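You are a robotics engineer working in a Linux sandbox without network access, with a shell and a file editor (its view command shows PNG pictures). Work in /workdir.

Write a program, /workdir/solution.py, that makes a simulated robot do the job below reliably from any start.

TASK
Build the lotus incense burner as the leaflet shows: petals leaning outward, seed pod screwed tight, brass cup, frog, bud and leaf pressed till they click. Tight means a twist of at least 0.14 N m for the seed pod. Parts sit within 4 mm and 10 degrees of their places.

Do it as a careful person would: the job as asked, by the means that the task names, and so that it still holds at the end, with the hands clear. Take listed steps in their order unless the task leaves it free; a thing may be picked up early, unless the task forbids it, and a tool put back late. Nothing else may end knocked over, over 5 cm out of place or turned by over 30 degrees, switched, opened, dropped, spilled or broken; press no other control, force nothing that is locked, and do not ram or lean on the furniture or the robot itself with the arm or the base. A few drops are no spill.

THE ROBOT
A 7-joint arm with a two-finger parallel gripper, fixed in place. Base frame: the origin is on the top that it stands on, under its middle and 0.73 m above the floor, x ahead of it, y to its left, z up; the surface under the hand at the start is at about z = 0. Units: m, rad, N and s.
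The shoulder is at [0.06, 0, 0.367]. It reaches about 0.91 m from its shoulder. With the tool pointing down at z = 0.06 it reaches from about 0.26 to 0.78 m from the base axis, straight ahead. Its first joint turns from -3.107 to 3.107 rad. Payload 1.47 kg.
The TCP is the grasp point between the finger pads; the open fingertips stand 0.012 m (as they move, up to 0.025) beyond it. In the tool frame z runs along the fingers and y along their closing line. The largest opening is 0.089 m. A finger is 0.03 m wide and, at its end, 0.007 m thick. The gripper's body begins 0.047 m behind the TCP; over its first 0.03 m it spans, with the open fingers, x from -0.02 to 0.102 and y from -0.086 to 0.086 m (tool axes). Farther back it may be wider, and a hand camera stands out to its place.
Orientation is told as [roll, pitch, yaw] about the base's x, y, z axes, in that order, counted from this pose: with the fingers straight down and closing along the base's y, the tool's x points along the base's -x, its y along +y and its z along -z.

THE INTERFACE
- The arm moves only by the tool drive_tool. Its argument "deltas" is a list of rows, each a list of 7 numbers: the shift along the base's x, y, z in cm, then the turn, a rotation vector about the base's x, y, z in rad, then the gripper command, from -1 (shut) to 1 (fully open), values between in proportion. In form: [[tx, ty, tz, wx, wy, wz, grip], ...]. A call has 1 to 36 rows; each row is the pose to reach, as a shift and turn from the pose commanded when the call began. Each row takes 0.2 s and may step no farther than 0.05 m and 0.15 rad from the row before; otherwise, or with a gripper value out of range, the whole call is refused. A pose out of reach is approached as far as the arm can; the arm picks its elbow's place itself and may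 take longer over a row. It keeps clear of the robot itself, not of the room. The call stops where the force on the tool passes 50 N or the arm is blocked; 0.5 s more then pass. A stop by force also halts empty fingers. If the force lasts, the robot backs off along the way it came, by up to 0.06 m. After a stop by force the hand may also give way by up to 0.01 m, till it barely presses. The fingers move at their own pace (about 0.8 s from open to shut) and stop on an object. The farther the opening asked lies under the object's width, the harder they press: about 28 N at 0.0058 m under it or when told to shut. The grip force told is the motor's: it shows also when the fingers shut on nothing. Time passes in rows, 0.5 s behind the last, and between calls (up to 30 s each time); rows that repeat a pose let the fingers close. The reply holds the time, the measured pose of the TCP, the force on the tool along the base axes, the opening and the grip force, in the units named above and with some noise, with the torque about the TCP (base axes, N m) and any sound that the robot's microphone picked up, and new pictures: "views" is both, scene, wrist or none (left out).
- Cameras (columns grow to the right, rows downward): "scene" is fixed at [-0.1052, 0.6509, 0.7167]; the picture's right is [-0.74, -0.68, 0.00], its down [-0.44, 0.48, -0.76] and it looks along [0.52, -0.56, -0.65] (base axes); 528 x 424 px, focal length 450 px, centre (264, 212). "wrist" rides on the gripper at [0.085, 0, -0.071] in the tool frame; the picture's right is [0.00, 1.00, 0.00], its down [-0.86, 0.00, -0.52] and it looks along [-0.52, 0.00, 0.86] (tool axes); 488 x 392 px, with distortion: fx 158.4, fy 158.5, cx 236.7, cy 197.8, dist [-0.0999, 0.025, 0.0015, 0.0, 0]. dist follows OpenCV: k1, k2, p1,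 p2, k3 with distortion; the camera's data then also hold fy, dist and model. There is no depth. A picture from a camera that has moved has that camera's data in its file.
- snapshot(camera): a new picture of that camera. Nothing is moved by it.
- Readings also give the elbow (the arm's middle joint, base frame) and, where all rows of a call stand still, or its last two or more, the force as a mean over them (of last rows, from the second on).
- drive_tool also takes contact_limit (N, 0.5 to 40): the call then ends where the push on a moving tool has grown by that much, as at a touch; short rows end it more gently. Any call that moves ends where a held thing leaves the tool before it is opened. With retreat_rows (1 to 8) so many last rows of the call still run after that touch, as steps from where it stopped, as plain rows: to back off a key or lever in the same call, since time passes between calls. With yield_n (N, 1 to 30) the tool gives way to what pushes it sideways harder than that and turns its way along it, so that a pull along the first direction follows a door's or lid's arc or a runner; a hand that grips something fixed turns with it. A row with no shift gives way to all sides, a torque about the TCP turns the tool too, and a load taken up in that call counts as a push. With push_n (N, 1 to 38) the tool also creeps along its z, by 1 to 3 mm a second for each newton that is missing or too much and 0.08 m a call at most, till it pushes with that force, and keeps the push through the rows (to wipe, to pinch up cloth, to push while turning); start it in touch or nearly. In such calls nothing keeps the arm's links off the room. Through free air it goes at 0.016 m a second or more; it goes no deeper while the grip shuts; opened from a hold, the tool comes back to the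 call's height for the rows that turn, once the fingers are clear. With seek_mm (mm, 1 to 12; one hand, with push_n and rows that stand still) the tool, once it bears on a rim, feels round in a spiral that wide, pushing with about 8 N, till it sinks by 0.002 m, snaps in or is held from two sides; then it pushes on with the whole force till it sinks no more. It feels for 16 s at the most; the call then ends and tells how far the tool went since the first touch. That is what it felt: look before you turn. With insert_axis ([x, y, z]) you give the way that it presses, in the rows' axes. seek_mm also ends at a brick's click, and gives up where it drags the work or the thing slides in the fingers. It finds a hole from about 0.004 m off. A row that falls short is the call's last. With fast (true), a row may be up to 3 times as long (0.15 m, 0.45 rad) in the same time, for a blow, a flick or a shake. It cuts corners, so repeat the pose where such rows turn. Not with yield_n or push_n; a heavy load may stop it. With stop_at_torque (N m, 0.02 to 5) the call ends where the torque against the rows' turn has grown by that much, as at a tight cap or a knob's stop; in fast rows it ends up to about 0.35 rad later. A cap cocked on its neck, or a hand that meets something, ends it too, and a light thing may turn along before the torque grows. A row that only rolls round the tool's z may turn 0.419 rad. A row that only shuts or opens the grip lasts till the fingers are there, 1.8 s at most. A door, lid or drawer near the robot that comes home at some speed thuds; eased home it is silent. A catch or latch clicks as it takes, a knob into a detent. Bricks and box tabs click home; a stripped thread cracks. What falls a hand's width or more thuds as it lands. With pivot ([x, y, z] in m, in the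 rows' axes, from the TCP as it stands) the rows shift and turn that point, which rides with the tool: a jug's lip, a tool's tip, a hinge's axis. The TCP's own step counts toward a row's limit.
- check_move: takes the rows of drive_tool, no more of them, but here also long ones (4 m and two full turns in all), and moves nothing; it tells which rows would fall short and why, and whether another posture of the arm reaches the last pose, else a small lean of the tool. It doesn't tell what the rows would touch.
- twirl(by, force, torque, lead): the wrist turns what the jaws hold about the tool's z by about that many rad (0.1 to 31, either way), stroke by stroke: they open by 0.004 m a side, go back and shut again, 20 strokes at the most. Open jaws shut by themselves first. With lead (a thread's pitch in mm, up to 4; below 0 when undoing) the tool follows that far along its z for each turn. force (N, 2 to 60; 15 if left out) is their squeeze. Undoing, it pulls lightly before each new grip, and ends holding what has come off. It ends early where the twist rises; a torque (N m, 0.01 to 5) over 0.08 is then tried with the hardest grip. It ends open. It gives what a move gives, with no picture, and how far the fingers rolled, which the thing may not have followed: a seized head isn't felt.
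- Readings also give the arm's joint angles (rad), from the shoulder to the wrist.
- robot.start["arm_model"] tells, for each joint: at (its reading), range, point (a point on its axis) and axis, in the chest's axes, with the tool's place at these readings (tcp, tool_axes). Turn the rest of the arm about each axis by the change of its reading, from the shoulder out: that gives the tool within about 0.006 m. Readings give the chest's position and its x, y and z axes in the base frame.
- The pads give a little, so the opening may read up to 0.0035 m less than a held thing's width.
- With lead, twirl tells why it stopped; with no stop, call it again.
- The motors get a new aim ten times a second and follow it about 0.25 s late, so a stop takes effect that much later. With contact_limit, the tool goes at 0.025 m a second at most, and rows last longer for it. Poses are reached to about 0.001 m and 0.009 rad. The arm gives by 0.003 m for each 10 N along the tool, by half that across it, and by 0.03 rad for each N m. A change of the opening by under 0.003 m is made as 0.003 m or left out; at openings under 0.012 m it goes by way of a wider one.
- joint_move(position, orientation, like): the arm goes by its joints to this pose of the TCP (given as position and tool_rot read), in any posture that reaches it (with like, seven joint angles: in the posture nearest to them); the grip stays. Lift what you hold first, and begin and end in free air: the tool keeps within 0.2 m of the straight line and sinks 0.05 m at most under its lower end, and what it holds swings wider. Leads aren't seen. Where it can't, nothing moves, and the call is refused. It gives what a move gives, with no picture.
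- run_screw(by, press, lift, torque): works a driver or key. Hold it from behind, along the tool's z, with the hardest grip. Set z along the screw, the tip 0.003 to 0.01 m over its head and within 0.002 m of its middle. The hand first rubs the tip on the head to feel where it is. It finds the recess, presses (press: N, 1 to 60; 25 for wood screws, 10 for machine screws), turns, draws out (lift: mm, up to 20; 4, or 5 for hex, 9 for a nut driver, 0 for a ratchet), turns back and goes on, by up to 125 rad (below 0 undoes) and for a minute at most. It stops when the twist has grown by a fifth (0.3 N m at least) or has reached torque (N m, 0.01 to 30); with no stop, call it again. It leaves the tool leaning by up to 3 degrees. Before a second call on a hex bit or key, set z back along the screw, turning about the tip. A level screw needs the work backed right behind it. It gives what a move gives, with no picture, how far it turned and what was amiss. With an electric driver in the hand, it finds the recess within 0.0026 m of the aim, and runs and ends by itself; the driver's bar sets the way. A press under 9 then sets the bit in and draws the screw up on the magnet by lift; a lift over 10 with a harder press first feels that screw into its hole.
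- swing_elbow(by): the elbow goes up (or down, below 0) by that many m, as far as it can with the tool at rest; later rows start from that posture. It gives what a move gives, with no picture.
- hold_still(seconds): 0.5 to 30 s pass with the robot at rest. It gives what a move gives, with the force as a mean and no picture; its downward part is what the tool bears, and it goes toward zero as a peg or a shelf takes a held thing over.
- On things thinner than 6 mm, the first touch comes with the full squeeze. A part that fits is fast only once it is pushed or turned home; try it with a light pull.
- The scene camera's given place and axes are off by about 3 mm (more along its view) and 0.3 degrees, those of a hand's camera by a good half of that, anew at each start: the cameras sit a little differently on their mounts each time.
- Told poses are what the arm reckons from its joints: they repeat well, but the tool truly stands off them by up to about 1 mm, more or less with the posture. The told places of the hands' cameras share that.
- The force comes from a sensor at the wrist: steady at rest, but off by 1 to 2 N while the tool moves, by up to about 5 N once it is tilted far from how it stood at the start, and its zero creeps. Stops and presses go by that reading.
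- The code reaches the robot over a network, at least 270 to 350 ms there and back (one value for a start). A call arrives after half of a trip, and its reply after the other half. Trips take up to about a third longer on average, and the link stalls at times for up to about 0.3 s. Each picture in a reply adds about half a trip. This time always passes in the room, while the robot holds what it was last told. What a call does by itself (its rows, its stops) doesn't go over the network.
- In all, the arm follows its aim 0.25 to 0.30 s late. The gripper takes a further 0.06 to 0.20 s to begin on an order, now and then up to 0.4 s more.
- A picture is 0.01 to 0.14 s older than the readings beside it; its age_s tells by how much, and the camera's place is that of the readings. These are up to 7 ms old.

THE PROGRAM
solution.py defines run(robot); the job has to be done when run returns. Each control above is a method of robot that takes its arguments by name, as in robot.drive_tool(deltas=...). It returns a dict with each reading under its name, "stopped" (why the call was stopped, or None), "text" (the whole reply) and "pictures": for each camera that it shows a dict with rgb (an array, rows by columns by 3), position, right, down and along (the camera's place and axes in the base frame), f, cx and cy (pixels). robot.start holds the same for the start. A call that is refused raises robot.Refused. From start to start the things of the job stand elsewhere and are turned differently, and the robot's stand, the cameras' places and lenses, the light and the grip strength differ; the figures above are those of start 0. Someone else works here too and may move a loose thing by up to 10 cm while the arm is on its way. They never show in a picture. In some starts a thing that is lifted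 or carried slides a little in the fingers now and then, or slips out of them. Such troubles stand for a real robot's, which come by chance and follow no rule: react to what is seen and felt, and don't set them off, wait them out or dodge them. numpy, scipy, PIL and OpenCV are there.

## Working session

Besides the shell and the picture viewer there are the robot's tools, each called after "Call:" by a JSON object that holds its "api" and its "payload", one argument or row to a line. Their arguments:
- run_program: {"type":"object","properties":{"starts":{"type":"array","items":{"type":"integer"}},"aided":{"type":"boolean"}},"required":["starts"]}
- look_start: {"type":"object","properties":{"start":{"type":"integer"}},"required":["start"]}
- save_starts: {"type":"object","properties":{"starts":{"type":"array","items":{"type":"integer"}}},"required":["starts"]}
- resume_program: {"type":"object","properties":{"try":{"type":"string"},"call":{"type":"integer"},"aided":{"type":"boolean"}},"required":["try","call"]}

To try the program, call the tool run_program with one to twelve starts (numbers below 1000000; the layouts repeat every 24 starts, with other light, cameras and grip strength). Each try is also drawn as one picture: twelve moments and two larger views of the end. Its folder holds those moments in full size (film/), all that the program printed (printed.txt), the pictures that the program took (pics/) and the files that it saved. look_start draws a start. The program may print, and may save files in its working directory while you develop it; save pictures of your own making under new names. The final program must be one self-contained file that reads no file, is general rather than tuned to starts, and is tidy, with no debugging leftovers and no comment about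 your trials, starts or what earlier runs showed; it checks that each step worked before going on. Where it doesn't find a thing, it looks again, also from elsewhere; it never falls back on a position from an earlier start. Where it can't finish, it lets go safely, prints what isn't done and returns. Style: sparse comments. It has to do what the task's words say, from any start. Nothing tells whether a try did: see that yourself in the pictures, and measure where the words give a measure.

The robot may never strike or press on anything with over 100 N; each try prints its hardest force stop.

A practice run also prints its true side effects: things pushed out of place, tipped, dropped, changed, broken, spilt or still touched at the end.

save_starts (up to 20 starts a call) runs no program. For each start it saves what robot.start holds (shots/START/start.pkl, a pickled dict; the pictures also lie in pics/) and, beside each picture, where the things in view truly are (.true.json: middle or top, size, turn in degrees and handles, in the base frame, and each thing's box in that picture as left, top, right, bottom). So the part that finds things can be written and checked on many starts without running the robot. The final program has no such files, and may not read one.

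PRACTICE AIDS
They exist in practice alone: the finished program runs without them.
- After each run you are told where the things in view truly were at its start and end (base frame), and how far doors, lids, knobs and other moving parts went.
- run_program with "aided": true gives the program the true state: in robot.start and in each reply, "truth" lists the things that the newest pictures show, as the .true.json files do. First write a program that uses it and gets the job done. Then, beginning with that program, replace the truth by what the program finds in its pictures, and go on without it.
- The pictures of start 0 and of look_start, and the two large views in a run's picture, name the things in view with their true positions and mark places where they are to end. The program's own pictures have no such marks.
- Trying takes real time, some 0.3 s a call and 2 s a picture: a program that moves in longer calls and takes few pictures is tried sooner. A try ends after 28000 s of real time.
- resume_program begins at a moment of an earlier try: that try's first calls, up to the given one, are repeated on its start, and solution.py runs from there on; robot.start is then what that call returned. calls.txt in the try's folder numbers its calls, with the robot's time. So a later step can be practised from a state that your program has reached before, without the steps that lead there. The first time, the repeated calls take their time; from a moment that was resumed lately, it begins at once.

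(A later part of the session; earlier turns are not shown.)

```bash
cd /workdir && cat src/40_chain.py src/50_hand.py
```

```text
# ---------------------------------------------------------------- the arm

class Chain:
    """Kinematics of the arm, for many postures at once."""

    def __init__(self, start):
        model, chest = start['arm_model'], np.array(start['chest position'])
        self.rest = np.array(model['at'])
        self.low, self.high = np.array(model['range']).T
        self.points = np.array(model['point']) + chest
        self.axes = unit(np.array(model['axis'], float))
        self.tool = frame(np.array(model['tool_axes']).T, np.array(model['tcp']) + chest)
        self.foot = self.points[0] * (1, 1, 0)
        self.cross = np.cross(np.eye(3), self.axes[:, None])

    def forward(self, q):
        """Tool poses, joint points and joint axes."""
        R, t = np.tile(np.eye(3), (len(q), 1, 1)), np.zeros((len(q), 3))
        points, axes = [], []
        for point, axis, K, angle in zip(self.points, self.axes, self.cross, (q - self.rest).T):
            points.append(R @ point + t)
            axes.append(R @ axis)
            R = R @ (np.eye(3) + np.sin(angle)[:, None, None] * K + (1 - np.cos(angle))[:, None, None] * (K @ K))
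            t = points[-1] - R @ point
        T = np.tile(np.eye(4), (len(q), 1, 1))
        T[:, :3, :3], T[:, :3, 3] = R, t
        return T @ self.tool, np.stack(points, 1), np.stack(axes, 1)

    def solve(self, T, q, rounds=30):
        """Postures near q that reach T, and whether they do."""
        q, todo = np.array(q, float), np.arange(len(T))
        low, high = self.low + 0.12, self.high - 0.12
        for _ in range(rounds):
            now, points, axes = self.forward(q[todo])
            error = np.hstack([T[todo, :3, 3] - now[:, :3, 3], 0.25 * rotvec(T[todo] @ inv(now))])
            busy = np.abs(error).max(1) > 0.5 * MM
            todo, error, now, points, axes = todo[busy], error[busy], now[busy], points[busy], axes[busy]
            if not len(todo):
                break
            J = np.concatenate([np.cross(axes, now[:, None, :3, 3] - points), 0.25 * axes], -1)
            for _ in range(2):
                normal = np.swapaxes(J, 1, 2) @ J + 2e-4 * np.eye(6)
                step = (J @ np.linalg.solve(normal, error[..., None]))[..., 0]
                J[((q[todo] <= low) & (step < 0)) | ((q[todo] >= high) & (step > 0))] = 0
            step *= np.minimum(1, 0.5 / (np.abs(step).max(1, keepdims=True) + 1e-9))
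            q[todo] = np.clip(q[todo] + step, low, high)
        done = np.ones(len(T), bool)
        done[todo] = False
        return q, done

    def seeds(self, T, swing, flip):
        """Rough postures for T with the elbow swung aside and the wrist flipped or not."""
        wrist = T[:, :3, 3] - 0.247 * T[:, :3, 2] - self.points[0]
        wrist -= unit(wrist * (1, 1, 0)) * (-0.06 if flip else 0.06)
        span = np.clip(norm(wrist, axis=1), 0.15, 0.63)
        bend = np.arccos(np.clip((span ** 2 - 0.298 ** 2 - 0.351 ** 2) / (2 * 0.298 * 0.351), -1, 1))
        lift = np.arctan2(0.351 * np.sin(bend), 0.298 + 0.351 * np.cos(bend))
        q = np.zeros((len(T), 7))
        q[:, 0] = heading(wrist) - 0.8 * swing
        q[:, 1] = np.arctan2(norm(wrist[:, :2], axis=1), wrist[:, 2]) - lift - 0.18
        q[:, 2] = swing
        q[:, 3] = bend + 0.4
        _, _, axes = self.forward(q)
        along, hinge, z = axes[:, 4], axes[:, 5], T[:, :3, 2]
        wanted = unit(np.cross(along, z)) * (-1 if flip else 1)
        q[:, 4] = np.arctan2((np.cross(hinge, wanted) * along).sum(1), (hinge * wanted).sum(1))
        q[:, 5] = np.arccos(np.clip((along * z).sum(1), -1, 1)) * (-1 if flip else 1)
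        q[:, 6] = rotvec(inv(self.forward(q)[0]) @ T)[:, 2]
        return np.clip(q, self.low + 0.12, self.high - 0.12)

    def balls(self, q):
        """Centres of the balls, of radii BALLS, that cover the links; the first is the shoulder's side."""
        T, points, axes = self.forward(q)
        shoulder, elbow, wrist = points[:, 1], points[:, 3], points[:, 4]
        centres = [shoulder + 0.09 * axes[:, 1]] + [shoulder + s * (elbow - shoulder) for s in (0.5, 0.75, 1)]
        centres += [wrist - s * axes[:, 4] for s in (0.3, 0.22, 0.15, 0.08)]
        centres += [wrist + s * axes[:, 5] for s in (-0.03, 0.03)]
        centres += [T[:, :3, 3] - s * T[:, :3, 2] for s in (0.27, 0.22, 0.17, 0.12)]
        return np.stack(centres, 1)


BALLS = np.array([52, 65, 70, 80, 60, 52, 52, 52, 52, 52, 48, 48, 48, 48]) * MM


WIDEST = 0.089
CAMERA = frame(np.array([(0, 1, 0), (-0.8555, 0, -0.5178), (-0.5178, 0, 0.8555)]).T, (0.085, 0, -0.071))


def fingertip(opening):
    return np.sqrt((55 * MM) ** 2 - (opening / 2 - 9 * MM) ** 2) - 29.7 * MM


def hand_blocks(inner, outer):
    """The hand as blocks (x from, x to, |y| from, |y| to, z to) that reach back along the tool without end."""
    a, b, tip = inner / 2 / MM, outer / 2 / MM, fingertip(inner) / MM
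    return MM * np.array([(-15, 15, a, b + 7, tip), (-15, 15, a, b + 12, tip - 18), (-17, 17, a, b + 24, tip - 37),
                          (-19, 19, a, b + 40, tip - 51), (-23, 23, -1, 56, -45), (-40, 40, -1, 52, -75),
                          (20, 84, -1, 23, -66), (80, 117, -1, 23, -57), (-58, 0, -1, 25, -88)])


def block_corners(blocks):
    return np.vstack([lattice(b[:2], (-b[3], b[3]), (b[4], -0.1)) for b in blocks])


class HandField:
    """Distances to the hand with its fingers anywhere between two openings, on a grid of 1 mm in the tool's frame."""
    LOW, HIGH, FAR = np.array([-80, 0, -170]), np.array([145, 115, 52]), 20 * MM

    def __init__(self, inner, outer):
        blocks = hand_blocks(inner, outer)
        self.corners = np.vstack([block_corners(blocks), block_corners(blocks[:1] * (0.33, 0.33, 1, 1, 1))])
        x, y, z = (np.arange(a, b + 1, dtype='f4') * np.float32(MM) for a, b in zip(self.LOW, self.HIGH))
        best = np.full((len(x), len(y), len(z)), self.FAR ** 2, 'f4')
        for x0, x1, y0, y1, z1 in blocks.astype('f4'):
            dx, dy, dz = ((v - np.clip(v, a, b)) ** 2 for v, a, b in ((x, x0, x1), (y, y0, y1), (z, -0.15, z1)))
            np.minimum(best, dx[:, None, None] + dy[:, None] + dz, out=best)
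        self.grid = np.sqrt(best).astype('f2')

    def room(self, points, offsets):
        """The least distance of the points (tool's frame) from the hand, moved by each of the offsets."""
        points = np.round(np.c_[points[:, 0], np.abs(points[:, 1]), points[:, 2]] / MM).astype('i4') - self.LOW
        top = self.HIGH - self.LOW
        points = points[((points >= 0) & (points <= top)).all(1)]
        points = points[self.grid[tuple(points.T)] < 0.99 * self.FAR]
        moved = np.clip(points - np.round(offsets / MM).astype('i4')[:, None], 0, top)
        return self.grid[moved[..., 0], moved[..., 1], moved[..., 2]].min(1, initial=self.FAR)


def own_body(foot):
    """Points on the robot's mounting plate and column, and on the post beside them."""
    plate = lattice(np.arange(-140, 141, 10), np.arange(-135, 216, 10), (0, 35, 70, 85, 100)) * MM
    angle, height = lattice(np.arange(0, 6.28, 0.25), np.arange(0.1, 0.9, 0.015)).T
    column = polar(angle, 0.066, height)[height < 0.44] + foot
    return np.vstack([plate, column]), polar(angle, 0.04, height) + (-0.09, 0.16, 0)


class Space:
    """What stands about, as points above a flat top; snags are tool poses at which something went wrong."""

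    def __init__(self, chain, fine=(), rough=(), ground=None, snags=()):
        self.chain, self.ground, self.snags = chain, ground, snags
        body, post = own_body(chain.foot)
        self.fine, self.rough = np.vstack([np.zeros((0, 3)), *fine]), np.vstack([body, post, *rough])
        self.own, self.others = cKDTree(body), cKDTree(np.vstack([thinned(self.fine, 8 * MM), post, *rough]))

    def hand_room(self, T, offsets, field):
        """For poses close together and each offset: the hand's room to things, also when raised, and to the ground."""
        corners = put(T, (field.corners[field.corners[:, 2] > -0.09] + offsets[:, None]).reshape(-1, 3))
        floor = (corners[..., 2] - self.ground(corners)).reshape(len(T), len(offsets), -1).min(-1)
        room, centre = np.zeros(floor.shape), T[:, :3, 3].mean(0)
        far = norm(self.fine - centre, axis=1)
        fine = np.vstack([self.fine[far < 0.05], thinned(self.fine[(far >= 0.05) & (far < 0.2)], 4 * MM)])
        fine = fine[(fine[:, 2] > self.ground(fine) + 0.5 * MM) | (fine[:, 2] > self.ground(centre[None]) + 2 * MM)]
        coarse = thinned(fine, 4 * MM)
        fine = np.vstack([fine] + [(coarse - h * UP)[coarse[:, 2] > h] for h in (0.01, 0.022, 0.04)])
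        rough = self.rough[norm(self.rough - centre, axis=1) < 0.22]
        for i in np.flatnonzero(floor.max(1) > 0):
            near, clutter = (field.room(put(inv(T[i]), points), offsets) for points in (fine, rough))
            room[i] = np.minimum(near, clutter - 4 * MM)
        return room, floor

    def arm_room(self, q):
        balls = self.chain.balls(q)
        side, balls, lower = balls[:, :1], balls[:, 1:], balls[:, 5:]
        room = np.minimum(self.others.query(balls, distance_upper_bound=0.15)[0], balls[..., 2]) - BALLS[1:]
        own = np.minimum(self.own.query(lower, distance_upper_bound=0.15)[0], norm(lower - side, axis=-1) - BALLS[0])
        return np.minimum(room.min(1), (own - BALLS[5:]).min(1))

    def travel_room(self, q, opening, load):
        """Free room around arm, hand and load in postures q, roughly."""
        T = self.chain.forward(q)[0]
        tip, half = fingertip(opening), opening / 2
        points = np.vstack([block_corners(hand_blocks(opening, opening)[[0, 3, 7]]), load,
                            lattice([0], (-half, 0, half), (tip, 0, -0.03)), [(0.06, 0, -0.07)]])
        points = put(T, points)
        room = np.minimum(self.others.query(points, distance_upper_bound=0.1)[0], points[..., 2] - 0.03)
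        room = np.minimum(room, self.own.query(points, distance_upper_bound=0.1)[0])
        return np.minimum(room.min(1), self.arm_room(q) + 0.01)

    def postures(self, T, near, raised=None):
        """For each pose the best posture and its cost, which is infinite where there is none.

        With raised poses, it is the posture there from which the arm comes straight to the pose.
        """
        best, costs, chain = np.zeros((len(T), 7)), np.full(len(T), np.inf), self.chain
        for seed in [np.tile(near, (len(T), 1))] + [chain.seeds(T, swing, flip) for swing, flip in SWINGS]:
            q, done = chain.solve(T, seed)
            i = np.flatnonzero(done)
            if not len(i):
                continue
            q, room = q[i], self.arm_room(q[i])
            slack = np.minimum(q - chain.low, chain.high - q).min(1)
            cost = (0.5 * np.abs(q[:, 2]) + 0.35 * np.abs(q[:, 4]) + 0.12 * np.abs(q - near).max(1)
                    + 1.5 * (q[:, 5] < 0) + 3 * np.maximum(0.35 - np.abs(q[:, 5]), 0)
                    + 4 * np.maximum(0.35 - slack, 0) + 3 * np.maximum(1.0 - q[:, 3], 0)
                    + 40 * np.maximum(0.045 - room, 0))
            better = (room > 0.012) & (cost < costs[i])
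            i, q, cost = i[better], q[better], cost[better]
            if raised is not None and len(i):
                above, done = chain.solve(raised[i], q)
                done &= (np.abs(above - q).max(1) < 0.9) & (self.arm_room(above) > 0.012)
                i, q, cost = i[done], above[done], cost[done]
            best[i], costs[i] = q, cost
        return best, costs

    def approaches(self, T, near):
        """For each pose the posture from which to come to it, and the cost of that."""
        q, cost = self.postures(T, near, lead_in(T)[0])
        trouble = 0.0
        for snag in self.snags:
            alike = np.exp(-(norm(rotvec(T @ inv(snag)), axis=1) / 0.35) ** 2)
            trouble += (0.3 + 2.2 * alike) * (norm(T[:, :3, 3] - snag[:3, 3], axis=1) < 0.025)
        return q, cost + 7 * np.tanh(trouble / 7) + 5 * np.maximum(q[:, 3] - 2.8, 0)

    def hides(self, point, T):
        """Whether something stands between the point and the camera at each tool pose."""
        rays = unit(put(T, [CAMERA[:3, 3]]) - point) * np.arange(0.014, 0.11, 0.005)[:, None]
        return self.others.query(point + rays, distance_upper_bound=0.01)[0].min(1) < 5 * MM


SWINGS = [(swing, False) for swing in (0, 0.6, -0.6, 1.2, -1.2)] + [(swing, True) for swing in (0, 0.7, -0.7)]


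class Hand:
    """The robot's calls, with the commanded pose kept track of."""

    def __init__(self, robot):
        self.robot, self.chain = robot, Chain(robot.start)
        self.opening, self.load, self.clicks = WIDEST, np.zeros((0, 3)), 0
        self.random = np.random.default_rng(0)
        self.note(robot.start)
        self.aim = self.at

    def note(self, reply):
        self.reply = reply
        self.at = frame(Rotation.from_euler('xyz', reply['tool_rot']).as_matrix() @ TOOL_DOWN, reply['position'])
        self.q, self.width = np.array(reply['joint angles']), reply['grip_width']
        self.force = np.array(reply['contact_force'])
        heard = [line for line in reply.get('text', '').split('\n') if line.startswith('heard')]
        self.clicks += any('snap' in line or 'click' in line for line in heard)
        return reply

    def rows(self, path):
        grip = np.clip(2 * self.opening / WIDEST - 1, -1, 1)
        return [[*(100 * (T[:3, 3] - self.aim[:3, 3])).tolist(), *rotvec(T @ inv(self.aim)).tolist(), float(grip)]
                for T in path]

    def call(self, control, **arguments):
        try:
            return self.note(control(**arguments))
        except self.robot.Refused as refusal:
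            raise Setback(f'the robot refuses ({refusal})')

    def drive(self, path, **options):
        reply = self.call(self.robot.drive_tool, deltas=self.rows(path), **options)
        self.aim = self.at if reply['stopped'] or 'short' in reply['text'] else path[-1]
        return reply

    def line(self, goal, speed):
        far, turn = gap(self.aim, goal)
        count = int(np.clip(np.ceil(max(far / (0.2 * speed), turn / 0.1)), 1, 34))
        return list(between(self.aim, goal, np.arange(1, count + 1) / count))

    def move(self, goal, speed=0.1, **options):
        return self.drive(self.line(goal, speed) + [goal], **options)

    def can_move(self, *goals):
        return 'every row is in reach' in self.robot.check_move(deltas=self.rows(goals))['text']

    def grip(self, opening):
        self.opening = opening
        self.drive([self.aim] * 4)

    def jump(self, T, q, splits=3):
        """A joint move; one that the robot refuses is made in halves, and at last as a straight move."""
        angles = Rotation.from_matrix(T[:3, :3] @ TOOL_DOWN).as_euler('xyz')
        try:
            self.call(self.robot.joint_move, position=T[:3, 3].tolist(), orientation=angles.tolist(), like=q.tolist())
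            self.aim = T
        except Setback:
            far, turn = gap(self.at, T)
            if far > 0.04 or turn > 0.4 or np.abs(q - self.q).max() > 0.5:
                if not splits:
                    raise
                middle = (self.q + q) / 2
                self.jump(self.chain.forward(middle[None])[0][0], middle, splits - 1)
                return self.jump(T, q, splits - 1)
            self.move(T, 0.05)
        if self.reply['stopped'] or gap(self.at, T)[0] > 0.025:
            self.aim = self.at
            raise Setback('the arm was stopped on its way')

    def route(self, goal, space):
        """Postures that lead to the goal through free air."""
        start, ends = self.q, space.travel_room(np.array([self.q, goal]), self.opening, self.load)

        def is_free(route, room):
            q = np.vstack([np.linspace(a, b, int(np.abs(b - a).max() / 0.05) + 3) for a, b in zip(route, route[1:])])
            away = np.stack([np.abs(q - end).max(1) for end in (start, goal)], 1)
            needed = np.minimum((ends - 4 * MM + 1.5 * room * away).min(1), room)
            return (space.travel_room(q, self.opening, self.load) >= needed).all()

        def raised(q, by, inward=2):
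            T = self.chain.forward(q[None])[0]
            out = T[0, :3, 3] * LEVEL - self.chain.foot
            return self.chain.solve(shift(by * UP + inward * by * (0.4 * unit(out) - out)) @ T, q[None])[0][0]

        ways = [[]] + [[raised((start + goal) / 2, h)] for h in (0.06, 0.15)]
        ways += [[raised(end, h, inward) for end in (start, goal)] for inward, h in lattice((0, 2), (0.08, 0.16, 0.26))]
        for room in (0.04, 0.025):
            for way in ways:
                if is_free([start, *way, goal], room):
                    return [start, *way, goal]
        for room, tries in ((0.025, 150), (0.014, 500)):
            route = self.grow_route(start, goal, partial(is_free, room=room), tries)
            if route:
                return route
        raise Setback('no free way for the arm')

    def grow_route(self, start, goal, is_free, tries):
        """Grows random ways from both ends till two of them can be joined, and cuts the corners."""
        trees, low, high = ([[start]], [[goal]]), self.chain.low + 0.15, self.chain.high - 0.15
        for k in range(tries):
            own, other = trees[k % 2], trees[1 - k % 2]
            target = start + self.random.uniform(-0.1, 1.1) * (goal - start) + self.random.normal(0, 0.5, 7)
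            way = min(own, key=lambda way: norm(way[-1] - target))
            q = np.clip(way[-1] + self.random.uniform(0.2, 0.9) * unit(target - way[-1]), low, high)
            if is_free([way[-1], q]):
                own.append(way + [q])
                rest = min(other, key=lambda way: norm(way[-1] - q))
                if is_free([q, rest[-1]]):
                    stops, route = (own[-1] + rest[::-1])[::-1 if k % 2 else 1], [start]
                    while len(stops) > 1:
                        stops = stops[max(i for i in range(1, len(stops)) if i == 1 or is_free([stops[0], stops[i]])):]
                        route.append(stops[0])
                    return route
        return None

    def legs(self, a, b, space):
        """Splits a joint move till the tool keeps near its straight line, and the finer the less room there is."""
        q = np.linspace(a, b, 9)
        path = self.chain.forward(q)[0][:, :3, 3]
        bow = norm(path - np.linspace(path[0], path[-1], 9), axis=1).max()
        room = space.travel_room(q[2:-2], self.opening, self.load) if len(self.load) else space.arm_room(q[1:-1])
        is_short = np.abs(b - a).max() < 0.3 + 8 * max(room.min(), 0.02)
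        if is_short and bow < 0.14 and path[:, 2].min() > min(path[0, 2], path[-1, 2]) - 0.03:
            return [b]
        return self.legs(a, (a + b) / 2, space) + self.legs((a + b) / 2, b, space)

    def travel(self, T, q, space):
        route = self.route(q, space)
        stops = [stop for a, b in zip(route, route[1:]) for stop in self.legs(a, b, space)]
        for stop in stops[:-1]:
            self.jump(self.chain.forward(stop[None])[0][0], stop)
        self.jump(T, q)

    def face(self, target, eyes, space, limit=0.02):
        """Takes the camera to the handiest of the given places, with the target in its free view."""
        rays = unit(np.asarray(target) - np.atleast_2d(eyes))
        turns = unit(np.cross(UP, rays + (1e-6, 0, 0))) * np.arccos(rays[:, 2:])
        sights = pose(turns, np.atleast_2d(eyes))[:, None, None] @ yawed(np.arange(0, 360, 30) * DEG)[:, None]
        T = (sights @ pose(np.outer((-8 * DEG, -22 * DEG), (1, 0, 0))) @ inv(CAMERA)).reshape(-1, 4, 4)
        T = T[T[:, 2, 2] < -0.5]
        q, cost = space.postures(T, self.q)
        cost += 0.25 * np.abs(q - self.q).max(1) + 1.5 * (1 + T[:, 2, 2])
        cost[space.travel_room(q, self.opening, self.load) < limit] = np.inf
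        for i in np.argsort(cost)[:4]:
            if np.isfinite(cost[i]):
                try:
                    self.travel(T[i], q[i], space)
                    return True
                except Setback:
                    continue
        return False
```

```bash
cd /workdir && cat src/70_plan.py
```

```text
# ---------------------------------------------------------------- choosing grips

TIPPING, DROP = 75 * DEG, 12 * MM


def lead_in(T):
    """The poses by way of which the hand comes to T: raised, then drawn back."""
    back = T @ shift(0, 0, -0.04)
    return shift(0.045 * UP) @ back, back


def squared_up(kind, T, across=None):
    """A round part's pose, spun so that its y lies level, or along that line."""
    if not kind.round or (across is None and abs(T[2, 2]) > 0.97):
        return T
    return T @ yawed(heading(T[:3, :3].T @ (np.cross(UP, T[:3, 2]) if across is None else across)) - np.pi / 2)


def levelled(kind, T):
    """A rolled petal's pose as level fingers meet it, with the hold as low as the lower edge."""
    (hold, width), across = kind.holds[0], T[:3, 1]
    turn = unit(np.cross(across, across * LEVEL)) * abs(np.arcsin(across[2]))
    return shift(-width / 2 * abs(across[2]) * UP) @ about(put(T, hold), turn) @ T


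class Grips:
    """All ways to hold a kind of part: turns of the hand about the hold, each with a choice of spots on the pads."""

    def __init__(self, kind, hold, width):
        self.kind, self.hold, self.width = kind, hold, width
        by_tab = hold[2] < 0
        spins = np.arange(0, 360, 20) * DEG if kind.spins else np.array([0.0])
        leans = (np.arange(0, 181, 7.5) if kind.spins else np.arange(-120, 121, 6) + 180 * by_tab) * DEG
        spin, self.lean, side = lattice(spins, leans, (0, np.pi)).T
        self.turns = shift(self.hold) @ yawed(spin) @ pitched(self.lean) @ yawed(side) @ frame(TOOL_DOWN, (0, 0, 0))
        self.spins = len(spins) if kind.round else 1
        across, depth = lattice((0, 8, -8) if kind.round else (0, 4, -4, 7, -7, 10, -10, 11, -11),
                                (2.5, 3.2, 4, 5, 6, 8, 11, 14) if kind.spins or by_tab else (4, 5, 6, 8, 11, 14)).T
        self.offsets = np.c_[across * MM, 0 * across, depth * MM - fingertip(self.width)]
        self.cost = 0.012 * np.maximum(9 - depth, 0) ** 2 + 0.003 * np.abs(across)
        self.cost += (0.15 if kind.spins else 0.05) * np.maximum(np.abs(across) - 6, 0)
        self.turn_cost = (1.0 if kind.spins else 0.3) * np.abs(self.lean - np.pi * by_tab)
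        if not kind.spins and not by_tab:
            eye = unit(put(self.turns, [CAMERA[:3, 3] - (0, 0, 0.015)])[:, 0] - kind.hold)
            self.turn_cost += np.exp(-(np.arccos(eye @ unit(kind.shape.meshes[0][-1, 0])) / (22 * DEG)) ** 2)
        self.landmarks = [hold, (hold + kind.shape.meshes[0][-1, 0]) / 2, hold * (0.5, 1, 0.5)]
        self.wide = min(self.width + 9 * MM, WIDEST)
        self.taking, self.leaving = HandField(self.width, self.wide), HandField(self.width, self.width + 3 * MM)
        points, opened = kind.shape.points, HandField(self.wide, self.wide)
        side = np.abs(points[:, 1]) if not kind.spins else norm(points[:, :2], axis=1)
        wider = points[side > width / 2 + 1.5 * MM]
        own = [np.minimum(opened.room(put(T, points), self.offsets), self.taking.room(put(T, wider), self.offsets))
               for T in inv(self.turns[:2 * len(leans)])]
        self.fits = np.tile(np.array(own) > 2.5 * MM, (len(spins), 1))

    def only(self, in_tool):
        """The one grip in which a part is held."""
        one = copy(self)
        one.turns = yawed(np.arange(self.spins) * 20 * DEG) @ inv(squared_up(self.kind, in_tool, np.eye(3)[1]))
        one.lean = np.maximum(np.pi - tilt_of(one.turns) - 10 * DEG, 0)
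        one.offsets, one.cost, one.turn_cost = np.zeros((1, 3)), np.zeros(1), np.zeros(self.spins)
        one.fits = np.ones((self.spins, 1), bool)
        return one

    def within(self, lean):
        """Which turns lean no farther than that, and let the camera see the foot of a stem past its head."""
        count = len(self.turns) // self.spins
        good = np.abs(self.lean[:count]) <= lean + 1e-6
        if self.kind in (BUD, LEAF):
            head, width = self.kind.holds[0]
            eyes = put(self.turns[:count], [CAMERA[:3, 3] + self.offsets.mean(0)])[:, 0]
            good &= norm(eyes * LEVEL, axis=1) * head[2] > (width / 2 + 6 * MM) * eyes[:, 2]
        return good[:, None]

    def costs(self, T, space, near, field, allowed):
        """For the part at T the cost of each allowed grip, infinite where it can't be had, and the arm's postures."""
        poses, allowed = T @ self.turns, allowed & self.fits
        costs, postures = np.full(self.fits.shape, np.inf), np.zeros((len(poses), 7))
        i = np.flatnonzero(allowed.any(1) & (poses[:, 2, 2] < -0.2))
        if len(i):
            room, floor = space.hand_room(poses[i], self.offsets, field)
            free = allowed[i] & (room > 0.9 * MM) & (floor > -0.5 * MM)
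            cost = 150 * np.maximum(6 * MM - room, 0) + 700 * np.maximum(2 * MM - room, 0)
            costs[i] = np.where(free, cost + 100 * np.maximum(3 * MM - floor, 0), np.inf)
            i = i[free.any(1)]
        if len(i):
            poses = poses[i] @ pose(at=self.offsets[(costs[i] + self.cost).argmin(1)])
            postures[i], cost = space.approaches(poses, near)
            cost += self.turn_cost[i] / 2 + sum(0.6 * space.hides(point, poses) for point in put(T, self.landmarks))
            if field is self.leaving:
                cost += 50 * np.maximum(0.57 - unit(put(poses, [CAMERA[:3, 3]])[:, 0] - T[:3, 3])[:, 2], 0) ** 2
            costs[i] += cost[:, None]
        return costs, postures


class Options:
    """The grips that can be had on a part at one pose; a round part's spin is left free."""

    def __init__(self, grips, T, space, near, field, allowed=True):
        self.grips, self.T = grips, squared_up(grips.kind, T)
        allowed = np.broadcast_to(allowed, (len(grips.turns) // grips.spins, len(grips.offsets)))
        costs, self.postures = grips.costs(self.T, space, near, field, np.tile(allowed, (grips.spins, 1)))
        costs = costs.reshape(-1, *allowed.shape)
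        self.costs, self.turn = costs.min(0), costs.argmin(0) * len(allowed) + np.arange(len(allowed))[:, None]
        self.open = np.isfinite(self.costs)

    def reach(self, grip):
        """The tool's pose in that grip, and the arm's posture on the way there."""
        turn = self.turn[grip]
        return self.T @ self.grips.turns[turn] @ shift(self.grips.offsets[grip[1]]), self.postures[turn]


class Plan:
    """A grip that takes a part to a site, from where it is or else from the hand."""

    def __init__(self, take, leave, site, extra):
        costs = leave.costs + leave.grips.cost + (take.costs if take else 0)
        grip = np.unravel_index(costs.argmin(), costs.shape)
        self.cost, self.site, self.grips = costs.min() + extra, site, leave.grips
        self.take, self.leave = take and take.reach(grip), leave.reach(grip)


def cheapest(plans):
    return min(plans, key=lambda plan: plan.cost)


class Planner:
    """Finds the next move of a part toward the dish: straight there, into a rack for a new grip, or to a free spot."""

    def __init__(self, clutter, step, part, near):
        self.world, self.space, self.step, self.part, self.near = clutter.world, clutter.space(part), step, part, near
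        self.kind, self.grips = part.kind, step.grips[0]
        self.ends = self.endings(self.grips)
        self.stands = self.tab_grips = None

    def taking(self, grips, T, allowed=True):
        return Options(grips, T, self.space, self.near, grips.taking, allowed)

    def leaving(self, grips, T, allowed=True):
        return Options(grips, T, self.space, self.near, grips.leaving, allowed)

    def endings(self, grips):
        """The grips that can be had at each empty seat; there are none where another part has fallen on it."""
        points = thinned(self.kind.shape.points, 4 * MM)
        others = [put(part.T, points) for part in self.world.loose(self.kind) if part is not self.part]
        others = cKDTree(np.vstack([-UP, *others]))
        allowed = grips.within(self.step.lean)
        return [self.leaving(grips, site.T, allowed & (others.query(put(site.T, points))[0].min() > 5 * MM))
                for site in self.step.sites]

    def direct(self, take, ends):
        """The best move into the dish, where the hardest seats come first."""
        return cheapest(Plan(take, end, site, -1.3 * min(best.costs.min(), 5))
                        for end, best, site in zip(ends, self.ends, self.step.sites))

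    def is_free(self, T):
        points = put(T, thinned(self.kind.shape.points, 5 * MM))
        points = points[points[:, 2] > self.world.ground(points) + 8 * MM]
        return self.space.others.query(points)[0].min() > 7 * MM

    def holders(self):
        """The free slots or holes of the racks that take the part, each with the cost of going on from there."""
        if self.stands is None:
            others = [put(T, shape.points) for shape, T in self.world.covers(self.part)]
            ending, self.stands = np.any([end.open for end in self.ends], 0), []
            for site in self.world.slots(self.kind):
                is_covered = any(norm((points - site.T[:3, 3]) * LEVEL, axis=1).min() < 0.011 for points in others)
                if self.is_free(site.T) and not is_covered:
                    onward = self.direct(self.taking(self.grips, site.T, ending), self.ends).cost
                    if np.isfinite(onward):
                        stand = self.leaving(self.grips, site.T, self.grips.within(np.pi))
                        self.stands.append((site, stand, onward + (7 if self.kind.spins else 1.5)))
        return self.stands

    def short_way(self, take):
        """The best move to the dish or a rack."""
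        return cheapest([self.direct(take, self.ends)]
                        + [Plan(take, stand, site, onward) for site, stand, onward in self.holders()])

    def room(self, places, above):
        """The level distance of the places from all that rises over that height."""
        things = np.vstack([self.space.rough, self.space.fine])
        return cKDTree(things[(things[:, 2] > above) & (things[:, 2] < 0.12)] * LEVEL).query(places * LEVEL)[0]

    def spots(self, count):
        """Roomy flat places between the things of the job."""
        world, size = self.world, self.kind.shape.size
        side = np.arange(-0.5, 0.5, 0.015)
        places = lattice(side, side, [0]) + world.dish.T[:3, 3] * LEVEL
        places = places[(world.outside(places) < -0.02) & (norm(places - world.dish.T[:3, 3], axis=1) > 0.14)]
        places[:, 2] = world.ground(places)
        ring = places[:, None] + polar(np.arange(12) * np.pi / 6, size + 0.012)
        places = places[(world.ground(ring) == places[:, 2:]).all(1) & world.in_reach(places)]
        room = np.where(places[:, 2] > 0, self.room(places, RACK_TOP + MM), self.room(places, 2 * MM))
        merit = np.minimum(room, 0.1) - 0.3 * np.abs(norm(places - world.chain.foot, axis=1) - 0.42)
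        chosen = []
        for i in np.argsort(-merit):
            if room[i] > size + 0.01 and all(norm(places[i] - other) > 0.07 for other in chosen):
                chosen.append(places[i])
        return chosen[:count]

    def turnings(self, spot):
        """The grips on a petal's tab in which it can be stood on its tip, leaning so that it falls onto its back."""
        if self.tab_grips is None:
            leaning = self.kind.resting(self.kind.lies[0] + TIPPING, DROP)
            poses = shift(spot) @ yawed(np.arange(0, 360, 40) * DEG) @ leaning
            self.tab_grips = np.any([self.leaving(self.step.grips[1], T).costs < 6 for T in poses], 0)
        return self.tab_grips

    def onward(self, at, tilt):
        """The cost of going on from a pose of rest."""
        T = at @ self.kind.resting(tilt)
        takes = [self.taking(grips, T) for grips in self.step.grips]
        longer = min(take.costs.min() for take in takes) + 12 + 4 * abs(tilt)
        if tilt < 0 and not self.kind.spins:
            longer = 17 + np.where(self.turnings(at[:3, 3]), takes[1].costs, 15).min()
        return min(self.short_way(takes[0]).cost, longer)

    def restings(self, grips, take):
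        """Plans that set the part down elsewhere; a petal may also be left to tip over onto its back."""
        kind, found = self.kind, []
        ways = [[(tilt, tilt, 1.5 * MM)] for tilt in kind.lies]
        if not kind.spins:
            ways[0] += [(tilt * DEG, kind.lies[0], 1.5 * MM) for tilt in (40, 95, 20, 110, 8)]
            ways[0] += [(kind.lies[0] + TIPPING, kind.lies[0], DROP)]
        for spot in self.spots(4) if take is None or take.open.any() else []:
            for way in ways:
                for turn in np.arange(0, 1 if kind.round and abs(np.sin(way[0][0])) < 0.1 else 360, 40) * DEG:
                    at = shift(spot) @ yawed(turn)
                    for left, rest, height in way:
                        site = Site(None, at @ kind.resting(left, height), 0)
                        plan = Plan(take, self.leaving(grips, site.T, take.open if take else True), site, left != rest)
                        if np.isfinite(plan.cost):
                            plan.cost += 2 + self.onward(at, rest)
                            found.append(plan)
                            break
            if any(plan.cost < 9 for plan in found):
                break
        return found

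    def plan(self):
        """The best next move for the part from where it is."""
        T = self.part.T
        takes = [self.taking(self.grips, T)]
        if not self.kind.spins and 0.1 < abs(T[2, 1]) < 0.4:
            takes.append(self.taking(self.grips, levelled(self.kind, T)))
        best = self.direct(takes[0], self.ends)
        for take, enough in zip(takes, (2, 7)):
            if best.cost > enough and take.open.any():
                best = cheapest([best, self.short_way(take)])
        for take in takes + [self.taking(grips, T) for grips in self.step.grips[1:] if best.cost > 7]:
            if best.cost > 7:
                best = cheapest([best, *self.restings(take.grips, take)])
        return best if np.isfinite(best.cost) else None

    def replan(self, grips, in_tool, is_hopeless):
        """The best next move for the part as it is held; from a hopeless grip it is only set down."""
        grips = grips.only(in_tool)
        if is_hopeless:
            return min(self.restings(grips, None), key=lambda plan: plan.cost, default=None)
        best = self.direct(None, self.endings(grips))
        if best.cost > 1:
            best = cheapest([best] + [Plan(None, self.leaving(grips, site.T, grips.within(np.pi)), site, onward)
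                                      for site, _, onward in self.holders()])
        if best.cost > 7:
            best = cheapest([best, *self.restings(grips, None)])
        return best if np.isfinite(best.cost) else None

    def drag(self):
        """How the shut fingers can draw a hemmed-in part into the open: tool pose, posture and shift."""
        world, heart, foot = self.world, self.part.heart, self.world.chain.foot
        points = put(self.part.T, thinned(self.kind.shape.points, 4 * MM))
        floor = world.ground(points).min()
        touch = heart * LEVEL + points[norm((points - heart) * LEVEL, axis=1) < 0.012, 2].max() * UP
        shifts = polar(np.arange(0, 360, 7.5)[:, None] * DEG, np.arange(0, 0.121, 0.006))
        room = self.room(points + shifts[..., None, :], floor + 6 * MM)
        touching = (room < 3 * MM).mean(-1)
        merit = np.minimum(room.min(-1), 0.03) + 0.3 * np.minimum(self.room(heart + shifts, 0.05), 0.08)
        merit -= 0.1 * norm(shifts, axis=-1) + 0.05 * np.abs(norm(heart + shifts - foot, axis=-1) - 0.42)
        barred = (touching > touching[:, :1] + 0.02) | (world.outside(heart + shifts, True) > 0.02)
        merit[np.logical_or.accumulate(barred, axis=1)] = -1
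        shifts, merit, pulls = shifts[:, 3:].reshape(-1, 3), merit[:, 3:].ravel(), []
        for pull in shifts[np.argsort(-merit)[:(merit > -1).sum()]]:
            if len(pulls) < 16 and all(norm(pull - other) > 0.018 for other in pulls):
                pulls.append(pull)
        grips = self.step.grips[-1 if tilt_of(self.part.T) > 100 * DEG else 0]
        pulls.sort(key=lambda pull: np.clip(self.taking(grips, shift(pull) @ self.part.T).costs.min(), 2, 9) // 2)
        return self.reach_down(touch, 0, 50, pulls, 0.013)

    def elbow_room(self):
        """A short shift of the dish that takes its peg away from the robot's column, as far as there is room."""
        world = self.world
        centre, peg = world.dish.T[:3, 3], put(world.dish.T, np.multiply((*PEG, 0), MM)) * LEVEL - world.chain.foot
        shifts = polar(heading(peg) + np.arange(-45, 46, 15)[:, None] * DEG, np.arange(0, 0.037, 0.004)).reshape(-1, 3)
        things = np.vstack([self.space.rough, self.space.fine]) * LEVEL
        things = cKDTree(things[norm(things - centre * LEVEL, axis=1) > 0.122])
        room = things.query((centre + shifts) * LEVEL)[0]
        merit = np.minimum(norm(peg + shifts, axis=1), 0.195) - 0.3 * norm(shifts, axis=1)
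        return shifts[np.where(room >= min(room[0], 0.13), merit, -1).argmax()]

    def reach_down(self, point, opening, lean, onwards, edge=0.0):
        """The handiest tool pose with the fingertips, or their lower edge, at the point, and its posture.

        With them comes the first of the onward shifts for which the hand has room.
        """
        turns = yawed(np.arange(0, 360, 15) * DEG)[:, None] @ pitched(np.arange(-lean, lean + 1, 10) * DEG)
        turns, field = turns.reshape(-1, 4, 4), HandField(opening, opening)
        poses = shift(point) @ turns @ frame(TOOL_DOWN, (0, 0, 0))
        poses = poses @ pose(at=np.outer(np.sign(poses[:, 2, 0].round(3)), (edge, 0, 0)) - fingertip(opening) * UP)
        postures, costs = self.space.approaches(poses, self.near)
        costs += 8 * tilt_of(turns)
        for onward in onwards:
            i, room = np.flatnonzero(np.isfinite(costs)), np.full(len(poses), np.inf)
            for share in (0, 1, 0.5, 0.25, 0.75)[:3 if norm(onward) < 0.04 else 5]:
                if len(i):
                    rooms = self.space.hand_room(shift(share * onward) @ poses[i], np.zeros((1, 3)), field)
                    room[i] = np.minimum(room[i], np.minimum(rooms[0], rooms[1] + 2 * MM)[:, 0])
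                    i = i[room[i] > 2 * MM]
                    if share == 0:
                        costs[np.setdiff1d(np.arange(len(costs)), i)] = np.inf
            if len(i):
                best = i[np.argmin(costs[i] + 200 * np.maximum(0.01 - room[i], 0))]
                return poses[best], postures[best], onward
        return None
```

```bash
cd /workdir && cat src/75_scout.py
```

```text
# ---------------------------------------------------------------- looking about

class Scout:
    """Takes the camera about and keeps the world up to date."""

    def __init__(self, hand):
        self.hand, self.lens = hand, Lens()
        self.world, self.clutter = World(hand.chain, self.lens), None

    def picture(self, reply=None):
        reply = reply or self.hand.drive([self.hand.aim], views='wrist')
        return View(reply['pictures']['wrist'], self.lens, self.hand.width)

    def look(self, target, eyes, space):
        return [self.picture()] if self.hand.face(target, eyes, space) else []

    def look_down(self, spot, height, space):
        out = (spot - self.hand.chain.foot) * LEVEL
        eye = self.hand.chain.foot + unit(out) * np.clip(norm(out), 0.28, 0.6) + height * UP
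        return self.look(spot, eye, space) or self.look(spot, eye - 0.08 * unit(out) + 0.04 * UP, space)

    def look_round(self, target, space, turn=0.0):
        """Two close views from opposite sides."""
        out = heading(target - self.hand.chain.foot) + turn
        views = []
        for side in (1, -1):
            for angles, radius, height in (((70, 90, 110), 0.11, 0.22), ((50, 90, 130, 155), 0.11, 0.28)):
                view = self.look(target, target + polar(out + side * np.multiply(angles, DEG), radius, height), space)
                if view:
                    views += view
                    break
        return views

    def sweep(self, spots, height, space):
        """Views down on the spots, which are given as seen from the dish toward the wall."""
        world, foot = self.world, self.hand.chain.foot
        spots = put(shift(world.dish.T[:3, 3]) @ yawed(heading(world.wall[:3, 0])), [(*spot, 0) for spot in spots])
        spots = spots[np.argsort(heading(spots - foot))][::1 if self.hand.q[0] < 0 else -1]
        return [view for spot in spots if 0.2 < norm(spot - foot) < 0.9 for view in self.look_down(spot, height, space)]

    def balance(self, views):
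        self.lens.light = table_colour(views)
        for view in views:
            view.cache.clear()

    def survey(self):
        world, foot, space = self.world, self.hand.chain.foot, Space(self.hand.chain)
        views, T = [], None
        for angle in (0, 50, -50, 100, -100, 25, -25):
            views += self.look_down(foot + polar(angle * DEG, 0.32), 0.42, space)
            if views:
                self.balance(views)
                T = world.find_dish(views, foot, 0.6)
            if T is not None:
                break
        else:
            raise Setback('the dish is nowhere to be seen')
        world.dish = Fixture(DISH, HUB, T)
        for angle, radius in ((40, 0.42), (0, 0.4), (-40, 0.42)):
            views += self.look_down(foot + polar(heading(T[:3, 3] - foot) + angle * DEG, radius), 0.41, space)
        self.balance(views)
        world.calibrate(views)
        world.find_leaflet(views)
        self.clutter = Clutter(world)
        space = self.clutter.space()
        views += self.sweep([(-0.16, 0.24), (-0.16, -0.24), (0.14, 0.3), (0.14, -0.3), (-0.12, 0.48), (-0.12, -0.48),
                             (0.18, 0.5), (0.18, -0.5)], 0.37, space)
        views += self.look_round(T[:3, 3] + 0.04 * UP, space)
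        self.balance(views)
        world.calibrate(views)
        world.find_leaflet(views)
        world.racks = world.find_racks(views)
        for kind, count in ((POD, 1), (BUD, 1), (LEAF, 1), (FROG, 1), (PINK_PETAL, 5), (WHITE_PETAL, 5), (CUP, 1),
                            (CONE, 1)):
            world.discover(kind, views, count)
            for view in views:
                view.cache.clear()
        self.clutter = Clutter(world)
        self.clutter.carve(views)
        return views

    def search_for(self, kind, near=None):
        """Looks for a missing part: about the place where it was lost, then all over, from other places each time."""
        world = self.world
        for attempt in range(-2 if near is not None else 0, 3):
            space = self.clutter.space()
            if attempt < 0:
                views = self.look_round(near * LEVEL + 0.05 * UP, space, attempt + 2)
                views += self.look_down(near * LEVEL, 0.34, space)
                found = views and world.discover(kind, views, 1, near, 0.25)
            else:
                spots = lattice((-0.2, 0.14), (-0.5, -0.28, 0, 0.28, 0.5)) + world.random.uniform(-0.07, 0.07, (10, 2))
                views = self.sweep(spots, world.random.uniform(0.3, 0.38), space)
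                found = views and world.discover(kind, views, 1)
            if found:
                self.clutter.carve(views)
                return
        raise Setback(f'the {kind.name} is nowhere to be seen')

    def find_again(self, fixture):
        world = self.world
        views = self.look_round(fixture.T[:3, 3] + 0.08 * UP, self.clutter.space(), world.random.uniform(-0.4, 0.4))
        if self.see_fixture(fixture, views, True) > 0.6:
            return
        if fixture is world.dish:
            T = world.find_dish(views, fixture.T[:3, 3], 0.2)
        else:
            T = next((rack.T for rack in world.find_racks(views) if rack.shape is fixture.shape), None)
        if T is not None:
            world.move_fixture(fixture, T)
            self.see_fixture(fixture, views, True)

    def see_fixture(self, fixture, views, wide=False):
        """Locates the dish or a rack anew; tells how well it fits, or 0.5 where too little of it shows."""
        flat = shift(fixture.T[:3, 3] * LEVEL) @ yawed(heading(fixture.T[:3, 0]))
        for slide, spin, reaches in ((4 * MM, 0.03, (5, 3, 2, 1.5)), (1 * MM, 0.006, (2.5, 2, 1.5)))[not wide:]:
            T, visible, support = fit(fixture.edges, flat, spread(flat, slide, 0.7 * MM, 0.002, spin), views, reaches,
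                                      self.world.covers(), slack=(0.02 if len(views) == 1 else 0.25) * MM)
            if visible > 25:
                break
        if support > 0.35 and visible > 4:
            self.world.move_fixture(fixture, T)
        return support if visible > 25 else 0.5

    def update(self, part, views):
        """Finds a loose part anew in the views; if it isn't about where it was, the world forgets it."""
        world = self.world
        seen = world.refine(part.kind, part.T, spread(part.T, 3 * MM, 1 * MM, 0.05, 0.15), views, (3, 3, 2, 1.5), part)
        if seen.merit < 0.8:
            seen = world.search(part.kind, part.heart, views, 3 * MM, part.T, part)
        if seen.merit < 0.8 and norm(seen.heart - part.heart) > 5 * MM:
            seen = world.search(part.kind, seen.heart, views, 4 * MM, seen.T, part)
        site, part.is_slotted = world.slot_of(seen) or part.left_at, False
        if site:
            placed = self.measure(seen, site, views, part)
            if placed.merit > seen.merit - 0.06:
                seen, part.is_slotted = placed, not part.kind.spins
        if seen.merit < 0.5 and (seen.support < 0.62 or part.kind is PINK_PETAL):
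            world.parts.remove(part)
            world.discover(part.kind, views, 1, part.heart, 0.16)
            return False
        part.T, part.merit, part.site = seen.T, seen.merit, None
        return True

    def inspect(self, part):
        """Looks closely at a part and its neighbours; returns the views."""
        world, place = self.world, part.heart
        views = self.look_round(place, self.clutter.space(), 0.5 * (part.troubles - 1))
        if not views:
            raise Setback(f'no view of the {part.kind.name}')
        site = world.slot_of(part) or part.left_at
        if site:
            self.see_fixture(site.fixture, views, True)
        if not self.update(part, views):
            raise Setback(f'the {part.kind.name} is not where it was')
        for other in world.loose():
            if other is not part and norm(other.heart - place) < 0.1 and len(nearest_views(views, other.heart, 2)) > 1:
                self.update(other, views)
        self.clutter.carve(views)
        return views

    def measure(self, seen, site, views, but):
        """The part as the views show it, if it is taken to stand at the site with its heart as seen."""
        T = site.T @ shift(0, 0, np.clip((inv(site.T) @ seen.T)[2, 3], 0, site.depth))
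        if seen.kind in (BUD, LEAF):
            T = T @ pose(np.cross(UP, unit(put(inv(T), seen.heart))))
        doubt = spread(T, 0.8 * MM, 2 * MM, *((0.07, 0.1) if seen.kind.spins else (0.03, 0.012)))
        return self.world.refine(seen.kind, T, doubt, views, (4, 3, 2, 1.5), but)
```

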